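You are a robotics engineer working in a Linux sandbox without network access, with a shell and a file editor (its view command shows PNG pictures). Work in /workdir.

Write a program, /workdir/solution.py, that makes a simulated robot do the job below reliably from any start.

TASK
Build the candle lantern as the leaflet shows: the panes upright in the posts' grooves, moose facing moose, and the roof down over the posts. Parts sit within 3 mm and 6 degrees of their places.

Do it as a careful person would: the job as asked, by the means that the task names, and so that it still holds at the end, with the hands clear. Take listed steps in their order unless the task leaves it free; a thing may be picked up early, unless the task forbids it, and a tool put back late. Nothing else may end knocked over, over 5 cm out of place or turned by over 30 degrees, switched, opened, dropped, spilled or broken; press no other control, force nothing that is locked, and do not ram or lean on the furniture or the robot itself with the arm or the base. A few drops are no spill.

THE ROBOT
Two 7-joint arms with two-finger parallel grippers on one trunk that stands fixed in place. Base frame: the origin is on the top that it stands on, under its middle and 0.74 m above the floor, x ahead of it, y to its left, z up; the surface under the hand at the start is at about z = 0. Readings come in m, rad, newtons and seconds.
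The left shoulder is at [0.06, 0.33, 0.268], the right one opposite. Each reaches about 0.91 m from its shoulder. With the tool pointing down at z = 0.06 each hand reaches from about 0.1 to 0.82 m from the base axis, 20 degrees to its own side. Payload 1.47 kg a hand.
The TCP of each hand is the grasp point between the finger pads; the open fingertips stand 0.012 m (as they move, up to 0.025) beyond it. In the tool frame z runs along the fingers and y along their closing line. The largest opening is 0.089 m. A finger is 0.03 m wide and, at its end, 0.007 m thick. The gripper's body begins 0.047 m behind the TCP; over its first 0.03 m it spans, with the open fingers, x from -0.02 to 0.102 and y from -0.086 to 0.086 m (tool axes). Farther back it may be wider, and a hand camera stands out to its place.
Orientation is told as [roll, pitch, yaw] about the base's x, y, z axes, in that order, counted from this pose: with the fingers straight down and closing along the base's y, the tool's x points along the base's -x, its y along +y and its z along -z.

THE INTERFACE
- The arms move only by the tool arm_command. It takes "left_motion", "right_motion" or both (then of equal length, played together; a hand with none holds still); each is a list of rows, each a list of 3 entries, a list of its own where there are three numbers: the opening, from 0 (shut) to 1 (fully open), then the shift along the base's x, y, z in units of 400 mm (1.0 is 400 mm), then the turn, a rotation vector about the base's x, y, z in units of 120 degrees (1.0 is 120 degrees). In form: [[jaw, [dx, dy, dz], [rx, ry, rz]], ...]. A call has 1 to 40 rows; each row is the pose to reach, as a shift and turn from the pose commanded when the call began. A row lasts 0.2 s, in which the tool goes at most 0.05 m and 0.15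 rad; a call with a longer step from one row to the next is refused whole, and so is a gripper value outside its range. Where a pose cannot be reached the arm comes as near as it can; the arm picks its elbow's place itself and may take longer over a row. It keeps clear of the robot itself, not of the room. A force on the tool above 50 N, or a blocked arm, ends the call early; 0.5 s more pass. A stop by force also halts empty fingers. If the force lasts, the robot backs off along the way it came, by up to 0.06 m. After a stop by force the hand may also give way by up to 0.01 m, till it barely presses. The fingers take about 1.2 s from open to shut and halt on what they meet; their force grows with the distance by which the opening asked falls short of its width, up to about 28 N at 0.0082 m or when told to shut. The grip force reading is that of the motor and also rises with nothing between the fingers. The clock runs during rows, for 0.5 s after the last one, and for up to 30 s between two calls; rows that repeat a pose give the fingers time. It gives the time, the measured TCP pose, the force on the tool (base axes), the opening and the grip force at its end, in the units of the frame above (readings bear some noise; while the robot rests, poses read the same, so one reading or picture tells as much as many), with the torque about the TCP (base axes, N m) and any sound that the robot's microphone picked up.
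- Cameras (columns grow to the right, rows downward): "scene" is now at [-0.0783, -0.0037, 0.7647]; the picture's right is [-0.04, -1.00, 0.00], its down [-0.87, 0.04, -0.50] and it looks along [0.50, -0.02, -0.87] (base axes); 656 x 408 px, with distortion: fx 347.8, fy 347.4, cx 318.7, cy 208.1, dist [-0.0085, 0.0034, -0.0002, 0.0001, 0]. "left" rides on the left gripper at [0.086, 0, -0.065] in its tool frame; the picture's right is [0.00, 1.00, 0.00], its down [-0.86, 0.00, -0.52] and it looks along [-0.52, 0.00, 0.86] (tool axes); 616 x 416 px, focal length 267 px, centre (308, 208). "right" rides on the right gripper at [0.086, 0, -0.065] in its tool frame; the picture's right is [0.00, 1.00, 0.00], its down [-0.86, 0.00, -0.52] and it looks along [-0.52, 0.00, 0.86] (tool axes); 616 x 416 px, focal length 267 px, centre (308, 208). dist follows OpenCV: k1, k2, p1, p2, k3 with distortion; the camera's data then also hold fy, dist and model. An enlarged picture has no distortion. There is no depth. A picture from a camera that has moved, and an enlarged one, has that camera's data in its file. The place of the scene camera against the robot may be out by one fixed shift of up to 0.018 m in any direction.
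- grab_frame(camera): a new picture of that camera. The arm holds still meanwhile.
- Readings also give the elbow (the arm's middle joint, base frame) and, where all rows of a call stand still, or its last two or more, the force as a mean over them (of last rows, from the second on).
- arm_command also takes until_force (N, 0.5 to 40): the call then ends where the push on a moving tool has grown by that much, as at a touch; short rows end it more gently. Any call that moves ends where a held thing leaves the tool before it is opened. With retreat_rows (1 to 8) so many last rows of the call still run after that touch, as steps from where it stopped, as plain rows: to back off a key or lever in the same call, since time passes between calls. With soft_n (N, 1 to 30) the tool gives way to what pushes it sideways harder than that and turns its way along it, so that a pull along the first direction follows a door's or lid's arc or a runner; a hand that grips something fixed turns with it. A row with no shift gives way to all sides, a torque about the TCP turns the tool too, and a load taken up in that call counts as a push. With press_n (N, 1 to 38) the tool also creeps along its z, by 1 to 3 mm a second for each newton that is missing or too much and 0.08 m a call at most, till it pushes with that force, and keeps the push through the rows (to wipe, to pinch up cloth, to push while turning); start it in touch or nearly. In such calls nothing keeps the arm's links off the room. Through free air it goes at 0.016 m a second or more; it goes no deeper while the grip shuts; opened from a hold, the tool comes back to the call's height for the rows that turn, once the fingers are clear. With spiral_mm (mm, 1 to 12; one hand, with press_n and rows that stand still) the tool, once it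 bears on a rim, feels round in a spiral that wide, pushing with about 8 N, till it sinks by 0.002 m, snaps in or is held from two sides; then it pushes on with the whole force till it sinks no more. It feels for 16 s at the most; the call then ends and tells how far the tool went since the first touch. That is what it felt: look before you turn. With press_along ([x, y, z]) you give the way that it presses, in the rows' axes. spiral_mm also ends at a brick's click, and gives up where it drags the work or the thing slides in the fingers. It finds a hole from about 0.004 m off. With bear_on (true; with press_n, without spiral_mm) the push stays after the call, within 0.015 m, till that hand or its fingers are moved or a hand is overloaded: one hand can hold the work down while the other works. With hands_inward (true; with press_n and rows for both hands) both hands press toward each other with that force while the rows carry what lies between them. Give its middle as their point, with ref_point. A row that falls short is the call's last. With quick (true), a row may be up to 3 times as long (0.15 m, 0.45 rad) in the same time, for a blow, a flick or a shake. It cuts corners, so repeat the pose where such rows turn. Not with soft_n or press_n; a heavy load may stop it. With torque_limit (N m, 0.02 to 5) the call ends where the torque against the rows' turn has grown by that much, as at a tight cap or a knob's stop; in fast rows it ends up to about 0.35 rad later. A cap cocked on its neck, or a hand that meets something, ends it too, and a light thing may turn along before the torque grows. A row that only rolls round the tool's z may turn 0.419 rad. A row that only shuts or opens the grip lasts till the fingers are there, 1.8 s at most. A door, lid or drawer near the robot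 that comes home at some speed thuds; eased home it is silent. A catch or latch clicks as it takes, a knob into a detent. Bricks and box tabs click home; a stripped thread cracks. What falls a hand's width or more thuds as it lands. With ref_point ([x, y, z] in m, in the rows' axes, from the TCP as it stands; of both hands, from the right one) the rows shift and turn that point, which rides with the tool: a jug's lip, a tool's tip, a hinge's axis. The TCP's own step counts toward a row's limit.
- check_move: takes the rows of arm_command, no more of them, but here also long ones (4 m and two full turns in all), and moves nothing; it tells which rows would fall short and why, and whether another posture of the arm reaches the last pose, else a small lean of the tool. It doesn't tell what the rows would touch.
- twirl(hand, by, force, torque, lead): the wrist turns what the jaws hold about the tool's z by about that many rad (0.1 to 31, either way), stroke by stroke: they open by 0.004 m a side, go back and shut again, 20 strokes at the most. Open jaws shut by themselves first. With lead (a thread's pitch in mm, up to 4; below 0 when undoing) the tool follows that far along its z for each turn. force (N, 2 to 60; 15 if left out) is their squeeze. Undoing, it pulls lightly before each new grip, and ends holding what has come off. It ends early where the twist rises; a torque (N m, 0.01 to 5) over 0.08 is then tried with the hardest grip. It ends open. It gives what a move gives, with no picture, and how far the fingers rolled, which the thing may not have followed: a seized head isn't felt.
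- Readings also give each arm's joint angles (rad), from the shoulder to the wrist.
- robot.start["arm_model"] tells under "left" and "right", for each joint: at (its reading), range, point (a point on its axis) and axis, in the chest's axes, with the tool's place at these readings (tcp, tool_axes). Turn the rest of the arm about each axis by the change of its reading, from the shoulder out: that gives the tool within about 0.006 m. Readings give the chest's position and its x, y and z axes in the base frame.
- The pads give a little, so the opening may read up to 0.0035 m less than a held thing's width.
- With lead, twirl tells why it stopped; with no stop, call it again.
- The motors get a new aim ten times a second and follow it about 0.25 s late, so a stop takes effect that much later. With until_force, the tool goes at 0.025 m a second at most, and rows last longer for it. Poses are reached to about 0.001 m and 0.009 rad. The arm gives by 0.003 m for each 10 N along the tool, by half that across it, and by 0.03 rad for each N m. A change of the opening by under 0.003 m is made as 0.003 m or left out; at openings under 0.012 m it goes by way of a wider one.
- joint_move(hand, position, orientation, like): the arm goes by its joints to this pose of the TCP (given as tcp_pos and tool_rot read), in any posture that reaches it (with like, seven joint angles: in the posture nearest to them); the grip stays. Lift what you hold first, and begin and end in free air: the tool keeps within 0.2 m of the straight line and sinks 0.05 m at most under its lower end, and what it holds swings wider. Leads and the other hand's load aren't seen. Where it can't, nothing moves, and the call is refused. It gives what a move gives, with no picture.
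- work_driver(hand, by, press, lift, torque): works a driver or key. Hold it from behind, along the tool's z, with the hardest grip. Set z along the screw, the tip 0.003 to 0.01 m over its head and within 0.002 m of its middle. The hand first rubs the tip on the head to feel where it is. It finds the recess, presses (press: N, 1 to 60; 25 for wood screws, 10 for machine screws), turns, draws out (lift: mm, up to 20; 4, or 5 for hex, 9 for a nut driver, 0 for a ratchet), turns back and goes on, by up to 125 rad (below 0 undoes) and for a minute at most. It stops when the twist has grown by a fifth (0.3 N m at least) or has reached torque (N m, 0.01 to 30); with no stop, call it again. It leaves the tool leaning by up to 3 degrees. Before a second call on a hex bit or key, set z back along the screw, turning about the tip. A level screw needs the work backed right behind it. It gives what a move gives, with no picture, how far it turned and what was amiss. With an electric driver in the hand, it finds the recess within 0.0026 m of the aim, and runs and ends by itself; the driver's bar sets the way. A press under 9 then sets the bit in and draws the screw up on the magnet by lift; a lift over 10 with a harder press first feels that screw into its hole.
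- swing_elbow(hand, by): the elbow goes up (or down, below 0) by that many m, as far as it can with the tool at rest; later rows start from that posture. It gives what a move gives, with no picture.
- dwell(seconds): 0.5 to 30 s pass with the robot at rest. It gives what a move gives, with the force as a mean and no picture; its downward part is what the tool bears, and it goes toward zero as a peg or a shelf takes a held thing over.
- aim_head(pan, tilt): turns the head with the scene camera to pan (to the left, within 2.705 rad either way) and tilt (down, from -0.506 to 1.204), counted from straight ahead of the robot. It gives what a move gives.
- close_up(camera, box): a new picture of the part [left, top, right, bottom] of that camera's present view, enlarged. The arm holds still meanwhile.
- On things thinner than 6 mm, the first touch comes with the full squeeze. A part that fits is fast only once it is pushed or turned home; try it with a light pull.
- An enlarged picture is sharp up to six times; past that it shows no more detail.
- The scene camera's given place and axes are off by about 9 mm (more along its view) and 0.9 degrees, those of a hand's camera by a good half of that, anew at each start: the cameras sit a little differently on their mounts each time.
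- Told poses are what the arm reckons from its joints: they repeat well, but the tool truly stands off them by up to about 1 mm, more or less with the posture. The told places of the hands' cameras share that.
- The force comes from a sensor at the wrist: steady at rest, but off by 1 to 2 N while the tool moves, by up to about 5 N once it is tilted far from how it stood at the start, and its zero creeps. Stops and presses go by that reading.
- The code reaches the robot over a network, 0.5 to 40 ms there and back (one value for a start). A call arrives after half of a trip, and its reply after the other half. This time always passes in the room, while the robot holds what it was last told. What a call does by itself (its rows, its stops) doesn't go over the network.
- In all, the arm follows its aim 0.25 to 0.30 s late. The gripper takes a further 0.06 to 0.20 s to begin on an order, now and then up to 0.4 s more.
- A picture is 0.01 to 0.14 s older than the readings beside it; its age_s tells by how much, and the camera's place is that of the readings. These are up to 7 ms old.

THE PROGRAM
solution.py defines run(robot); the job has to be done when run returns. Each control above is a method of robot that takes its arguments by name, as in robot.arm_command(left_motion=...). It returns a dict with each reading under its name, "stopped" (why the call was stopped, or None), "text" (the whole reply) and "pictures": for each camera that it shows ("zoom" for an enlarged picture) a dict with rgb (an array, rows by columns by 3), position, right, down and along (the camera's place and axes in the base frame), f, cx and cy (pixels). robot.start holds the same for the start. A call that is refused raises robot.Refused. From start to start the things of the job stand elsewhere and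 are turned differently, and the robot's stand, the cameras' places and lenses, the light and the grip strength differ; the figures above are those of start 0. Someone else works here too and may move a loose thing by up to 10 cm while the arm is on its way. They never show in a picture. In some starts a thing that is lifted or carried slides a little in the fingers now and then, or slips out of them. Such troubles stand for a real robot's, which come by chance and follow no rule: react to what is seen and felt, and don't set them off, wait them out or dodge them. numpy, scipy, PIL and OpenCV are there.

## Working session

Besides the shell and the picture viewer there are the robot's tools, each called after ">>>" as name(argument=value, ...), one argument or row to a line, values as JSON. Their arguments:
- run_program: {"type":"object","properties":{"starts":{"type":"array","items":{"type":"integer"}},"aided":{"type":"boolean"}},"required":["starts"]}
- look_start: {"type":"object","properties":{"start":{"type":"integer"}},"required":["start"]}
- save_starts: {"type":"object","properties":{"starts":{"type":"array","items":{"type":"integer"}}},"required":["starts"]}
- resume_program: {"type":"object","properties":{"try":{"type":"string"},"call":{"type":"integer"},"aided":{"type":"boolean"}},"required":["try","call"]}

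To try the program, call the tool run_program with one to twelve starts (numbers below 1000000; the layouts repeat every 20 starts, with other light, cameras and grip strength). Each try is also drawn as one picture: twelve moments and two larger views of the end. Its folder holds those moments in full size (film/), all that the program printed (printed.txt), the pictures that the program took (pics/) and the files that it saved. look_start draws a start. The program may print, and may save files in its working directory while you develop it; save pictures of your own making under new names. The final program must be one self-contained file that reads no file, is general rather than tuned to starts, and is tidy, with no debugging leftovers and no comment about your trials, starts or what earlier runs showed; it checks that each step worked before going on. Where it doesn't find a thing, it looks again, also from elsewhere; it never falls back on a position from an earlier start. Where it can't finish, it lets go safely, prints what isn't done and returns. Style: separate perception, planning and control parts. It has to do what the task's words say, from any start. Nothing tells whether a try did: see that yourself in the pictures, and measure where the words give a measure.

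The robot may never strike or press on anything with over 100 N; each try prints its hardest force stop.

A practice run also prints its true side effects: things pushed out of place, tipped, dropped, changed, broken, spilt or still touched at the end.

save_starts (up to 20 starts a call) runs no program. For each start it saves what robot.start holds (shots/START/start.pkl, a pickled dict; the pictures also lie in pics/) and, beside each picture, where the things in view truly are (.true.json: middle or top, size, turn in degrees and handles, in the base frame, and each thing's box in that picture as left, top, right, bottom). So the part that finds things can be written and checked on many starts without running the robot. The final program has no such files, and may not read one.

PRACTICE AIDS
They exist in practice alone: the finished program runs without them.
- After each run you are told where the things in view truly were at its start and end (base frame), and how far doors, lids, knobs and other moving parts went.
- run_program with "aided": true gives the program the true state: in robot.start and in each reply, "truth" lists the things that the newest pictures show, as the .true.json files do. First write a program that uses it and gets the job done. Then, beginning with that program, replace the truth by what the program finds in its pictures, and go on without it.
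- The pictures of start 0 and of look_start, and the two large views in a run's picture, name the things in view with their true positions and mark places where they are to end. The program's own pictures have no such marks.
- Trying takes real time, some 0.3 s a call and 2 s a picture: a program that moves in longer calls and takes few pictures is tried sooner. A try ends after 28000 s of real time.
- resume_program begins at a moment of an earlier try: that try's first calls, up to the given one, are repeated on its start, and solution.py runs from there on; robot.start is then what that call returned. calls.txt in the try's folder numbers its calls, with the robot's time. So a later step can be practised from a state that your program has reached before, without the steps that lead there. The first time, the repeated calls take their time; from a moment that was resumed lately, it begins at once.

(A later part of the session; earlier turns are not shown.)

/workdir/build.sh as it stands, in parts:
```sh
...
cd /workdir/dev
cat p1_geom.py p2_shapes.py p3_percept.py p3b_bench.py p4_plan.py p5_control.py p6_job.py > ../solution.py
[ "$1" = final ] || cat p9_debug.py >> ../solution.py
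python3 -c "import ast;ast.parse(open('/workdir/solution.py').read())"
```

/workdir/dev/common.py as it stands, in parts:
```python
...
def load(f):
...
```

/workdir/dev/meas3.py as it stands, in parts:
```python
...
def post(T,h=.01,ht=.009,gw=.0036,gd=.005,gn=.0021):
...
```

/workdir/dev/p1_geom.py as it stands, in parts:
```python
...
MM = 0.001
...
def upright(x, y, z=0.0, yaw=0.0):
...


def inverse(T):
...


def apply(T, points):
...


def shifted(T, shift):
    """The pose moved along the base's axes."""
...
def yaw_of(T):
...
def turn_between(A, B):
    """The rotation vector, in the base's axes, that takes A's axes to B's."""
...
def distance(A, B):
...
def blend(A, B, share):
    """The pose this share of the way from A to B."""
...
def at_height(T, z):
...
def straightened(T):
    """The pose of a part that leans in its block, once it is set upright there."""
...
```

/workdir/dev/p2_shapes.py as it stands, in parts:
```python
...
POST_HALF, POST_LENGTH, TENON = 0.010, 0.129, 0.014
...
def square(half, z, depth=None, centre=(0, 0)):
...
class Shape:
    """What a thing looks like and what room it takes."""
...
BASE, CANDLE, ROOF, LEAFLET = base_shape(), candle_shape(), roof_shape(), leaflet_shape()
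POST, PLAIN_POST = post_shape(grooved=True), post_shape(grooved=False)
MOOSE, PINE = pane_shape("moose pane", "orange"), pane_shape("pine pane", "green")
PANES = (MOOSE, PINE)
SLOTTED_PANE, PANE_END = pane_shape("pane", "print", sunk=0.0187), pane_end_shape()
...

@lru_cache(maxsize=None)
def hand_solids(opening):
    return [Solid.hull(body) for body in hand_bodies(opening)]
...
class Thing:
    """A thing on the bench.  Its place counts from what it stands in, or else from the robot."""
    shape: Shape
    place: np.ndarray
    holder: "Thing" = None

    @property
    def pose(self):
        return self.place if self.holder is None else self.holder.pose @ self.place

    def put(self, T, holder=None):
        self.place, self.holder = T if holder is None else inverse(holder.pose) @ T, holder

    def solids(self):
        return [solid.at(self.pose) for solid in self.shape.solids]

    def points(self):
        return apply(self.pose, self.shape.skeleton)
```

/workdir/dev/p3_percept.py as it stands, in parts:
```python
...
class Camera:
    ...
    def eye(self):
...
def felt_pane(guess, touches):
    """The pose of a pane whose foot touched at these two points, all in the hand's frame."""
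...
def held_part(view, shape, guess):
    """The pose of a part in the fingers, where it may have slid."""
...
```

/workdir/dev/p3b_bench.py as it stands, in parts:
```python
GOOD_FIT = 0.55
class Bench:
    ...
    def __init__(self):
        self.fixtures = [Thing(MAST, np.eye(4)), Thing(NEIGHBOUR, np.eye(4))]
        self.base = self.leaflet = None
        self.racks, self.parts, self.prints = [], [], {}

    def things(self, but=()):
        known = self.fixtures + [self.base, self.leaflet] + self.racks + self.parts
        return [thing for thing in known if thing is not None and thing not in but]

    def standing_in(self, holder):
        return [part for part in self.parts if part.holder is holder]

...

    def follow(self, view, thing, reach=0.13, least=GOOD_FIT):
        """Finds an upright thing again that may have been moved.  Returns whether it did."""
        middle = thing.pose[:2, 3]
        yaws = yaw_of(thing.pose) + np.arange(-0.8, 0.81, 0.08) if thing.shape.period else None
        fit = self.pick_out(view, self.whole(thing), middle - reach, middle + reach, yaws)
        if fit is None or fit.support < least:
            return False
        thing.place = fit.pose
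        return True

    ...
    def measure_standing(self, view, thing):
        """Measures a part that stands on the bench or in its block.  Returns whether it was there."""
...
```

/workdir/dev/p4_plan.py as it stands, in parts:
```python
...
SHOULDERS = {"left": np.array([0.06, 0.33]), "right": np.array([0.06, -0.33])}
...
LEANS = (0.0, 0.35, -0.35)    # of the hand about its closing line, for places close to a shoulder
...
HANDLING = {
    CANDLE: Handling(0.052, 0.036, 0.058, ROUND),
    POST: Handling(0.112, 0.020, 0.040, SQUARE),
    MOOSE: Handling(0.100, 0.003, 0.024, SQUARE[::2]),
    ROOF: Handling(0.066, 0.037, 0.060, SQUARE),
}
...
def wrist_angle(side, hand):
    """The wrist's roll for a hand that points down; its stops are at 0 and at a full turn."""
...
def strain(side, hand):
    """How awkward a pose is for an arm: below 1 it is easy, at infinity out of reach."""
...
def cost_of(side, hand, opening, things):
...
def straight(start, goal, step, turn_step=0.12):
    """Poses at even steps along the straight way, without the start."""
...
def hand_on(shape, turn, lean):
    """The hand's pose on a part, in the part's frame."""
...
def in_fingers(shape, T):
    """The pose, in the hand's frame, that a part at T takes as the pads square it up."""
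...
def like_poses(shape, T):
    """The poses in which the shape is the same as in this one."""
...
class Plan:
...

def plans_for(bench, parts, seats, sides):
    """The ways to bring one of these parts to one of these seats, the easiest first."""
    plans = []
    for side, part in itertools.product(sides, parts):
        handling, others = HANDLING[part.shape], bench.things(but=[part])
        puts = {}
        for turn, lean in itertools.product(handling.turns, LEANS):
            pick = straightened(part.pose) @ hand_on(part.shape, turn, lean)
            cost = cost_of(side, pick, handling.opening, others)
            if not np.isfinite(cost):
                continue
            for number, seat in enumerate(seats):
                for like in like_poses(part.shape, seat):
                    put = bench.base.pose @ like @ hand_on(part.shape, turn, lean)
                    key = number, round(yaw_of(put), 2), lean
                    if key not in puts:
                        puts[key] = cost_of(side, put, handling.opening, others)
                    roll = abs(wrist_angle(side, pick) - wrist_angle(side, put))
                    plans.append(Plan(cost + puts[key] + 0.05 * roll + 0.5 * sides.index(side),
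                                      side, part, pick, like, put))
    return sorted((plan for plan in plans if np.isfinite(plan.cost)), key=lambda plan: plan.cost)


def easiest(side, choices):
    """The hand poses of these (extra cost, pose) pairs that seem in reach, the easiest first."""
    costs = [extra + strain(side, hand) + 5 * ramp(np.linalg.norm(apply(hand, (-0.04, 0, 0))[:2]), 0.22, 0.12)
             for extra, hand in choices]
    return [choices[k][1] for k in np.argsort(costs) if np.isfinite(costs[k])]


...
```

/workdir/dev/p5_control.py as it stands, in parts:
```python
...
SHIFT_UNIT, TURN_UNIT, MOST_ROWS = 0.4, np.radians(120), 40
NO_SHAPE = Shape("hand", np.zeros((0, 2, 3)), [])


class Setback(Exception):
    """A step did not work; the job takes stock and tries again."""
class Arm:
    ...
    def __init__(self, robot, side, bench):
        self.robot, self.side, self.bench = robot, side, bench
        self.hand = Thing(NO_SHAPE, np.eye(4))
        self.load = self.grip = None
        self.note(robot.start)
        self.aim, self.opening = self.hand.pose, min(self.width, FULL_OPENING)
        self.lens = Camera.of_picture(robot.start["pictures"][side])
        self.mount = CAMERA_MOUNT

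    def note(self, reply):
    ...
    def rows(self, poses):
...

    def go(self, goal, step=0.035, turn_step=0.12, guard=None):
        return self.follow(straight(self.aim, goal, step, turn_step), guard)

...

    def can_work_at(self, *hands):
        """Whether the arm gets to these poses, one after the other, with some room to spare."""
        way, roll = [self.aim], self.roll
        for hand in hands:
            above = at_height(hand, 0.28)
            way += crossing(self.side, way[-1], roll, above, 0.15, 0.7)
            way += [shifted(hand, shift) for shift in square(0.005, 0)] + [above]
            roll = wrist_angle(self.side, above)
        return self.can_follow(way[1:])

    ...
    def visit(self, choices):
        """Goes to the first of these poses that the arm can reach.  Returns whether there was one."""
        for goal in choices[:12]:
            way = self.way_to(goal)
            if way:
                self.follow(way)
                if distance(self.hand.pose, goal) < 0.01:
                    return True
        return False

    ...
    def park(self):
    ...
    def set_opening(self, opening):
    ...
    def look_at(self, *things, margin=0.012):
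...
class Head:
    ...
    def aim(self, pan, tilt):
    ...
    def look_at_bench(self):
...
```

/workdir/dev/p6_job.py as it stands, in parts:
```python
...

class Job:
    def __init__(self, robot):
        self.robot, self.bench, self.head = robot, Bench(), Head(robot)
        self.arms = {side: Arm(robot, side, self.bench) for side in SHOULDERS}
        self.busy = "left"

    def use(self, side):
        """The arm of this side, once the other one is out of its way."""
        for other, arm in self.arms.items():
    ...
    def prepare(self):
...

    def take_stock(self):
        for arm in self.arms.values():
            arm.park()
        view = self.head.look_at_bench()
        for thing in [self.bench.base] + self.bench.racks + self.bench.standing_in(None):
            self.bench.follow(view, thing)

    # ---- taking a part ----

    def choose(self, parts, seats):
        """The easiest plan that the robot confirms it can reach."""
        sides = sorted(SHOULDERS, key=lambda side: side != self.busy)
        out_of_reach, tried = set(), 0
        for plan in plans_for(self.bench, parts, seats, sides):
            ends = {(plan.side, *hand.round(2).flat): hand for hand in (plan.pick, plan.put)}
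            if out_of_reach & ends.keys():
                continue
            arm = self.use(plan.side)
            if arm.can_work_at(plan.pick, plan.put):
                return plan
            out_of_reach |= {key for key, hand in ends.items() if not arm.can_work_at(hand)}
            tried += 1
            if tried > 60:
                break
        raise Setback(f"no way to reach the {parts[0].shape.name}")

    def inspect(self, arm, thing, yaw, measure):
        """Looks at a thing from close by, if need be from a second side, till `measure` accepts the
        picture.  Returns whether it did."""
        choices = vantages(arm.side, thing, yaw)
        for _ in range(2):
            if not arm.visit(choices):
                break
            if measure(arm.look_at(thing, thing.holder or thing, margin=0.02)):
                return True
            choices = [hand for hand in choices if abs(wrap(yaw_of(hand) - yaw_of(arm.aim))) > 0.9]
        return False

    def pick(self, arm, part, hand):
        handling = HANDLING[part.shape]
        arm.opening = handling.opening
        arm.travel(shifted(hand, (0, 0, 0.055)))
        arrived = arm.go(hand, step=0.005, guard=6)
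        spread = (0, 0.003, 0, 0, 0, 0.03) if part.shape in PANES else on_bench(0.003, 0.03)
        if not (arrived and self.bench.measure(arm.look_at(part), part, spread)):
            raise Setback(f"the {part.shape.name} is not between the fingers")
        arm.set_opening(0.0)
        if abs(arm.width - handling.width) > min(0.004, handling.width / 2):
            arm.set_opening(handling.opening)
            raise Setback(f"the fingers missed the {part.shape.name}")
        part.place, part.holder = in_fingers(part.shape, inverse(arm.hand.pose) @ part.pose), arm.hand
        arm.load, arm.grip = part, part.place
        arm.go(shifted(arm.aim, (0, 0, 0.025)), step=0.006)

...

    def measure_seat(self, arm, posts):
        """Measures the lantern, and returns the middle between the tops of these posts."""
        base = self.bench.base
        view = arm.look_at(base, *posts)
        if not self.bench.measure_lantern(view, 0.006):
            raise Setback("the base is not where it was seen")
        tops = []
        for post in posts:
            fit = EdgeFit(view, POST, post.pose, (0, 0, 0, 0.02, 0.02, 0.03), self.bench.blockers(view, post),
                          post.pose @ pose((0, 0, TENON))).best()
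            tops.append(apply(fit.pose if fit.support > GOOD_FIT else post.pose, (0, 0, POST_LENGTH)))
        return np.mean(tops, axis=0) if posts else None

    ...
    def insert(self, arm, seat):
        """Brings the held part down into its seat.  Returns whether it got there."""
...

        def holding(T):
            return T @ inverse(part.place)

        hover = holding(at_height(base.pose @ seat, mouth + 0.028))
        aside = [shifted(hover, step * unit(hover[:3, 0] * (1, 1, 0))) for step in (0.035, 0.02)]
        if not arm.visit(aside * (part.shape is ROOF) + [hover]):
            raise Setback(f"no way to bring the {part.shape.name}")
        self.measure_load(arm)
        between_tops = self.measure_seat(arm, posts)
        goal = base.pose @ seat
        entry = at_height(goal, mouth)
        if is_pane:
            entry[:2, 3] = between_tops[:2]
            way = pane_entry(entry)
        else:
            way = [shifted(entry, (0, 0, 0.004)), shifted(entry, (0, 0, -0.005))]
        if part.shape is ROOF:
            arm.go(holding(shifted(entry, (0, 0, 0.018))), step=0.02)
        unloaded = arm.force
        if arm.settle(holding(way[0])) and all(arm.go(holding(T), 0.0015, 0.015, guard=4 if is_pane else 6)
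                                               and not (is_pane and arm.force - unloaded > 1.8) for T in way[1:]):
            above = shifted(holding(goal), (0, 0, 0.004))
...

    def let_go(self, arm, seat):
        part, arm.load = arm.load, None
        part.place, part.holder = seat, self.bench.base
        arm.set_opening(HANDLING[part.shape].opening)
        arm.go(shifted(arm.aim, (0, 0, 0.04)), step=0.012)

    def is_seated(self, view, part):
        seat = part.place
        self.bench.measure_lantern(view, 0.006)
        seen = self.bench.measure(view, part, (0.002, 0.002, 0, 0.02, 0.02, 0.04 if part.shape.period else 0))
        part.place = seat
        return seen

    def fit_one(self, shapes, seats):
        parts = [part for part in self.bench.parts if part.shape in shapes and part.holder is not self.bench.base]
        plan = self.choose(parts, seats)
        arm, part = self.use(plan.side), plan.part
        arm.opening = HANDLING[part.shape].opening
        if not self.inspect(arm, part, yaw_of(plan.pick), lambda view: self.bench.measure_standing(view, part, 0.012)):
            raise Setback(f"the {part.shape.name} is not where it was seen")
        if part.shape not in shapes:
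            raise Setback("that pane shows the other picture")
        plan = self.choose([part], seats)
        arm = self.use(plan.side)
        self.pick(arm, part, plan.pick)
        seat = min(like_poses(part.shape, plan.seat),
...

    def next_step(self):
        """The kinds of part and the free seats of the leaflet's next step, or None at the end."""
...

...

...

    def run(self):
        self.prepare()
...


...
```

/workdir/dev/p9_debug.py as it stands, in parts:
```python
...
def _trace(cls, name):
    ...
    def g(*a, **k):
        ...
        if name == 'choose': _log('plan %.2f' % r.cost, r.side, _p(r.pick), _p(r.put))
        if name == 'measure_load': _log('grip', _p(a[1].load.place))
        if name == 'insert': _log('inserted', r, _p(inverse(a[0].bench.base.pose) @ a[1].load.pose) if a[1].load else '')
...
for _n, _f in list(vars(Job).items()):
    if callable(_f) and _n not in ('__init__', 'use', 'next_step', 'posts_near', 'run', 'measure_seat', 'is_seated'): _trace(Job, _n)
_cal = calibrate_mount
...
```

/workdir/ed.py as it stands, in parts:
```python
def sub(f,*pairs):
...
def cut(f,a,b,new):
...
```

```bash
cd /workdir; python3 - <<'E'
from ed import *
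cut('p4_plan.py','def plans_for(','def easiest(',
'''def puts_for(bench, side, part, hold, seats, costs):
    """Yields the cost, the part's pose on the base and the hand's pose for each way into these seats.
    `hold` is the hand's pose on the part; `costs` keeps the costs that are known already."""
    for seat in seats:
        for like in like_poses(part.shape, seat):
            put = bench.base.pose @ like @ hold
            key = tuple(put.round(2).flat)
            if key not in costs:
                costs[key] = cost_of(side, put, HANDLING[part.shape].opening, bench.things(but=[part]))
            yield costs[key], like, put


def plans_for(bench, parts, seats, sides):
    """The ways to bring one of these parts to one of these seats, the easiest first."""
    plans = []
    for side, part in itertools.product(sides, parts):
        handling, costs = HANDLING[part.shape], {}
        holds = [hand_on(part.shape, turn, lean) for turn in handling.turns for lean in LEANS]
        for hold in [inverse(part.place)] if part.held else holds:
            pick = (part.pose if part.held else straightened(part.pose)) @ hold
            first = 0 if part.held else cost_of(side, pick, handling.opening, bench.things(but=[part]))
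            if np.isfinite(first):
                for second, seat, put in puts_for(bench, side, part, hold, seats, costs):
                    roll = abs(wrist_angle(side, pick) - wrist_angle(side, put))
                    cost = first + second + 0.05 * roll + 0.5 * sides.index(side)
                    plans.append(Plan(cost, side, part, pick, seat, put))
    return sorted((plan for plan in plans if np.isfinite(plan.cost)), key=lambda plan: plan.cost)


def free_spots(bench, part, near):
    """Places on the bench with room all round, the nearest first."""
    taken = np.vstack([thing.points() for thing in bench.things(but=[part])])[:, :2]
    spots = np.array(list(itertools.product(np.arange(0.14, 0.52, 0.02), np.arange(-0.38, 0.39, 0.02))))
    room = np.linalg.norm(spots[:, None] - taken, axis=2).min(axis=1)
    costs = np.linalg.norm(spots - near[:2], axis=1) + 10 * np.maximum(0.14 - room, 0)
    return [spots[k] for k in np.argsort(costs) if room[k] > 0.095]


''')
sub('p2_shapes.py','''    def put(self, T, holder=None):''','''    @property
    def held(self):
        return self.holder is not None and self.holder.shape is HAND

    def put(self, T, holder=None):''',
'''@lru_cache(maxsize=None)
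def hand_solids''','''HAND = Shape("hand", np.zeros((0, 2, 3)), [])


@lru_cache(maxsize=None)
def hand_solids''')
sub('p5_control.py','NO_SHAPE = Shape("hand", np.zeros((0, 2, 3)), [])\n','','Thing(NO_SHAPE, np.eye(4))','Thing(HAND, np.eye(4))',
'self.load = self.grip = None','self.load = self.origin = None')
cut('p5_control.py','    def follow(self','    def go(self',
'''    def follow(self, poses, guard=None, swings=(-0.1, 0.15)):
        """Goes through the poses, if need be with the elbow swung elsewhere.  Returns False if a
        touch of `guard` newtons ended that early."""
        options = {"until_force": guard} if guard else {}
        for first in range(0, len(poses), MOST_ROWS):
            piece = poses[first:first + MOST_ROWS]
            reply = self.robot.arm_command(**{f"{self.side}_motion": self.rows(piece)}, **options)
            self.note(reply)
            astray = (reply["stopped"] or distance(piece[-1], self.hand.pose) > 2 * MM
                      or np.linalg.norm(turn_between(piece[-1], self.hand.pose)) > 0.012)
            self.aim = blend(piece[-1], self.hand.pose, 1.0 if astray else 0.2)
            self.check_load()
            if reply["stopped"]:
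                if guard:
                    return False
                raise Setback(f"the {self.side} arm was stopped: {reply['stopped']}")
            if astray and "out of reach" in reply["text"]:
                if not swings:
                    raise Setback(f"the {self.side} arm falls short")
                self.note(self.robot.swing_elbow(hand=self.side, by=swings[0]))
                rest = poses[first + np.argmin([distance(T, self.aim) for T in piece]):]
                return self.follow(straight(self.aim, rest[0], 0.005) + rest[1:], guard, swings[1:])
        return True

    def check_load(self):
        if self.load and self.width < HANDLING[self.load.shape].width / 2:
            lost, self.load = self.load, None
            self.bench.lose(lost)
            raise Setback(f"the {lost.shape.name} slipped out of the fingers")

''')
sub('p5_control.py','''    def can_work_at(self, *hands):
        """Whether the arm gets to these poses, one after the other, with some room to spare."""''',
'''    def can_work_at(self, hands, margin):
        """Whether the arm gets to these poses, one after the other, with this much to spare."""''',
'square(0.005, 0)] + [above]','square(margin, 0)] + [above]',
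'''                self.follow(way)
                if distance(self.hand.pose, goal) < 0.01:
                    return True
''','''                return self.follow(way)
''')
sub('p3b_bench.py','''        self.racks, self.parts, self.prints = [], [], {}
''','''        self.racks, self.parts, self.lost, self.prints = [], [], [], {}
''','''thing not in but]
''','''thing not in [*but, *self.lost]]

    def lose(self, part):
        """Notes that a part is no longer where it was."""
        part.put(part.pose)
        self.lost.append(part)
''','''        return [part for part in self.parts if part.holder is holder]''','''        return [part for part in self.parts if part.holder is holder and part not in self.lost]''')
cut('p6_job.py','    def take_stock(self):','    def inspect(',
'''    def take_stock(self):
        """Looks the bench over for things that were moved."""
        for arm in self.arms.values():
            arm.park()
        view, bench = self.head.look_at_bench(), self.bench
        for thing in [bench.base] + [rack for rack in bench.racks if bench.standing_in(rack)] + bench.standing_in(None):
            bench.follow(view, thing)

    # ---- taking a part ----

    def choose(self, parts, seats, sides=None):
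        """The easiest plan that the robot confirms it can reach, with room to spare if there is one."""
        plans = plans_for(self.bench, parts, seats, sides or sorted(SHOULDERS, key=lambda side: side != self.busy))
        for margin in (0.012, 0.003):
            out_of_reach, tried = set(), 0
            for plan in plans:
                hands = [plan.put] if plan.part.held else [plan.pick, plan.put]
                ends = {(plan.side, *hand.round(2).flat): hand for hand in hands}
                if out_of_reach & ends.keys():
                    continue
                arm = self.use(plan.side)
                if arm.can_work_at(hands, margin):
                    return plan
                out_of_reach |= {key for key, hand in ends.items() if not arm.can_work_at([hand], margin)}
                tried += 1
                if tried > 30:
                    break
        raise Setback(f"no way to reach the {parts[0].shape.name}")

''')
cut('p6_job.py','        part.place, part.holder = in_fingers','    def measure_seat',
'''        arm.load, arm.origin = part, Thing(part.shape, part.place, part.holder)
        part.place, part.holder = in_fingers(part.shape, inverse(arm.hand.pose) @ part.pose), arm.hand
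        arm.go(shifted(arm.aim, (0, 0, 0.025)), step=0.006)

    def fetch(self, shapes, seats):
        """Takes a part of these kinds in a way that suits one of these seats.  Returns the arm."""
        parts = [part for part in self.bench.things() if part.shape in shapes and part.holder is not self.bench.base]
        if not parts:
            raise Setback(f"the {shapes[0].name} is lost")
        plan = self.choose(parts, seats)
        arm, part = self.use(plan.side), plan.part
        arm.opening = HANDLING[part.shape].opening
        if not self.inspect(arm, part, yaw_of(plan.pick), lambda view: self.bench.measure_standing(view, part)):
            raise Setback(f"the {part.shape.name} is not where it was seen")
        if part.shape not in shapes:
            raise Setback("that pane shows the other picture")
        plan = self.choose([part], seats)
        arm = self.use(plan.side)
        self.pick(arm, part, plan.pick)
        return arm

    def stow(self, arm):
        """Puts the held part back where it stood, or else down on a free spot of the bench."""
        part, home = arm.load, straightened(arm.origin.pose)
        hold = inverse(part.place)
        places = [(like, arm.origin.holder) for like in like_poses(part.shape, home)]
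        places.sort(key=lambda place: strain(arm.side, place[0] @ hold))
        spots = [upright(*spot, 0, yaw_of(part.pose)) for spot in free_spots(self.bench, part, home[:2, 3])[::5]]
        for T, holder in places[:2] + [(spot, None) for spot in spots]:
            if np.isfinite(strain(arm.side, T @ hold)) and arm.visit([shifted(T @ hold, (0, 0, 0.045))]):
                arm.go(shifted(T @ hold, (0, 0, -0.004)), step=0.003, guard=5)
                if part.pose[2, 3] - T[2, 3] < 0.013:
                    return self.let_go(arm, T, holder)
        raise Setback(f"no place to put the {part.shape.name} down")

    # ---- fitting it ----

    def feel_pane(self, arm, seat, posts):
        """Touches a post's top twice with the pane's foot, to learn how far the pane has slid and swung."""
        pane, touches = arm.load, []
        tops = [apply(post.pose, (-0.002, -0.002, POST_LENGTH)) for post in posts]
        level = self.bench.base.pose @ seat
        top = min(tops, key=lambda top: strain(arm.side, upright(*top, yaw_of(level)) @ inverse(pane.place)))
        for along in (-0.014, 0.014):
            hand = upright(*top, yaw_of(level)) @ pose((-along, 0, 0)) @ inverse(pane.place)
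            arm.go(at_height(hand, arm.aim[2, 3]), step=0.02)
            if arm.go(shifted(hand, (0, 0, -0.012)), step=0.001, guard=3):
                raise Setback("the pane does not meet the post")
            touches.append(apply(inverse(arm.hand.pose), top))
            arm.go(shifted(arm.aim, (0, 0, 0.008)), step=0.008)
        pane.place = felt_pane(pane.place, touches)

    def measure_load(self, arm):
        part = arm.load
        view = arm.look_at(Thing(PANE_END, part.place, arm.hand) if part.shape in PANES else part, margin=0.022)
        fit = held_part(view, part.shape, part.pose)
        if fit.support < GOOD_FIT:
            raise Setback(f"the {part.shape.name} is not as it was in the fingers")
        part.put(fit.pose, arm.hand)

''')
sub('p6_job.py','''        self.measure_load(arm)
        between_tops = self.measure_seat(arm, posts)
''','''        between_tops = self.measure_seat(arm, posts)
        if is_pane:
            self.feel_pane(arm, seat, posts)
            arm.go(holding(at_height(base.pose @ seat, mouth + 0.012)), step=0.02)
        self.measure_load(arm)
''')
cut('p6_job.py','    def let_go(','    def is_seated',
'''    def let_go(self, arm, T, holder):
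        part, arm.load = arm.load, None
        part.put(T, holder)
        arm.set_opening(HANDLING[part.shape].opening)
        arm.go(shifted(arm.aim, (0, 0, 0.04)), step=0.012)

''')
cut('p6_job.py','    def fit_one(','    def next_step',
'''    def fit(self, arm, seats):
        """Sets the held part into one of these seats, and checks that it sits there."""
        part, base = arm.load, self.bench.base
        seat = self.choose([part], seats, [arm.side]).seat
        if not any(self.insert(arm, seat) for _ in range(3)):
            raise Setback(f"the {part.shape.name} does not go in")
        self.let_go(arm, base.pose @ seat, base)
        if not self.inspect(arm, part, yaw_of(arm.aim), lambda view: self.is_seated(view, part)):
            self.bench.lose(part)
            raise Setback(f"the {part.shape.name} is not in its seat")

    # ---- the whole ----

''')
cut('p6_job.py','    def run(self):',None,
'''    def holder(self):
        return next((arm for arm in self.arms.values() if arm.load), None)

    def work(self):
        """Does the leaflet's steps.  After a setback it takes stock; a part that will not go in twice
        is put down and taken anew."""
        ready, setbacks = False, 0
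        for _ in range(MOST_ATTEMPTS):
            try:
                if not ready:
                    self.prepare()
                    ready = True
                elif setbacks:
                    self.take_stock()
                    if self.holder() and setbacks % 2 == 0:
                        self.stow(self.holder())
                while self.next_step():
                    shapes, seats = self.next_step()
                    self.fit(self.holder() or self.fetch(shapes, seats), seats)
                    setbacks = 0
                return True
            except (Setback, self.robot.Refused) as setback:
                print("Setback:", setback)
                setbacks += 1
                if setbacks > MOST_SETBACKS_IN_A_ROW:
                    break
        return False

    def wind_up(self):
        """Puts down what a hand still holds and takes the arms away."""
        for arm in self.arms.values():
            try:
                if arm.load:
                    self.stow(arm)
                arm.park()
            except (Setback, self.robot.Refused) as setback:
                print("Setback:", setback)

    def missing(self):
        """The names of the parts that are not in the lantern."""
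        names = [shape.name for shape in (CANDLE, *[POST] * 4, *[MOOSE] * 2, *[PINE] * 2, ROOF)]
        for part in self.bench.standing_in(self.bench.base) if self.bench.base else []:
            names.remove(part.shape.name)
        return names


def run(robot):
    job = Job(robot)
    done = job.work()
    job.wind_up()
    print("The lantern is built." if done else "Not done: " + ", ".join(job.missing()))
''')
sub('p6_job.py','''class Job:''','''MOST_ATTEMPTS, MOST_SETBACKS_IN_A_ROW = 20, 3


class Job:''')
sub('p9_debug.py',"'measure_seat', 'is_seated'","'measure_seat', 'is_seated', 'holder', 'missing', 'work'","if name == 'measure_load':","if name in ('measure_load', 'feel_pane'):")
E
./build.sh; python3 -c "
import ast,sys
exec(open('/workdir/solution.py').read().split('# ---------------- DEBUG')[0]); print('ok')"; python3 dev/t3.py | head -3
```

```text
ok
 0 [] True 0.8s cal 5 5 | cand 540 l 1.47 l0.0 room 24 0.3s | post 1504 l 3.44 l0.0 room 9 0.7s | moos 112 r 0.64 l0.0 room 24 0.1s | roof 88 r 1.41 l0.0 room 42 0.1s
 1 [] True 0.8s cal 5 5 | cand 771 l 1.43 l0.0 room 23 0.4s | post 1276 l 3.42 l0.0 room 9 0.6s | moos 112 r 0.63 l0.0 room 24 0.1s | roof 68 l 0.91 l0.0 room 54 0.1s
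 2 [] True 0.8s cal 5 5 | cand 909 l 3.03 l0.0 room 29 0.4s | post 1219 l 3.46 l0.0 room 9 0.5s | moos 140 l 0.63 l0.0 room 21 0.1s | roof 44 l 3.07 l0.0 room 25 0.1s
```

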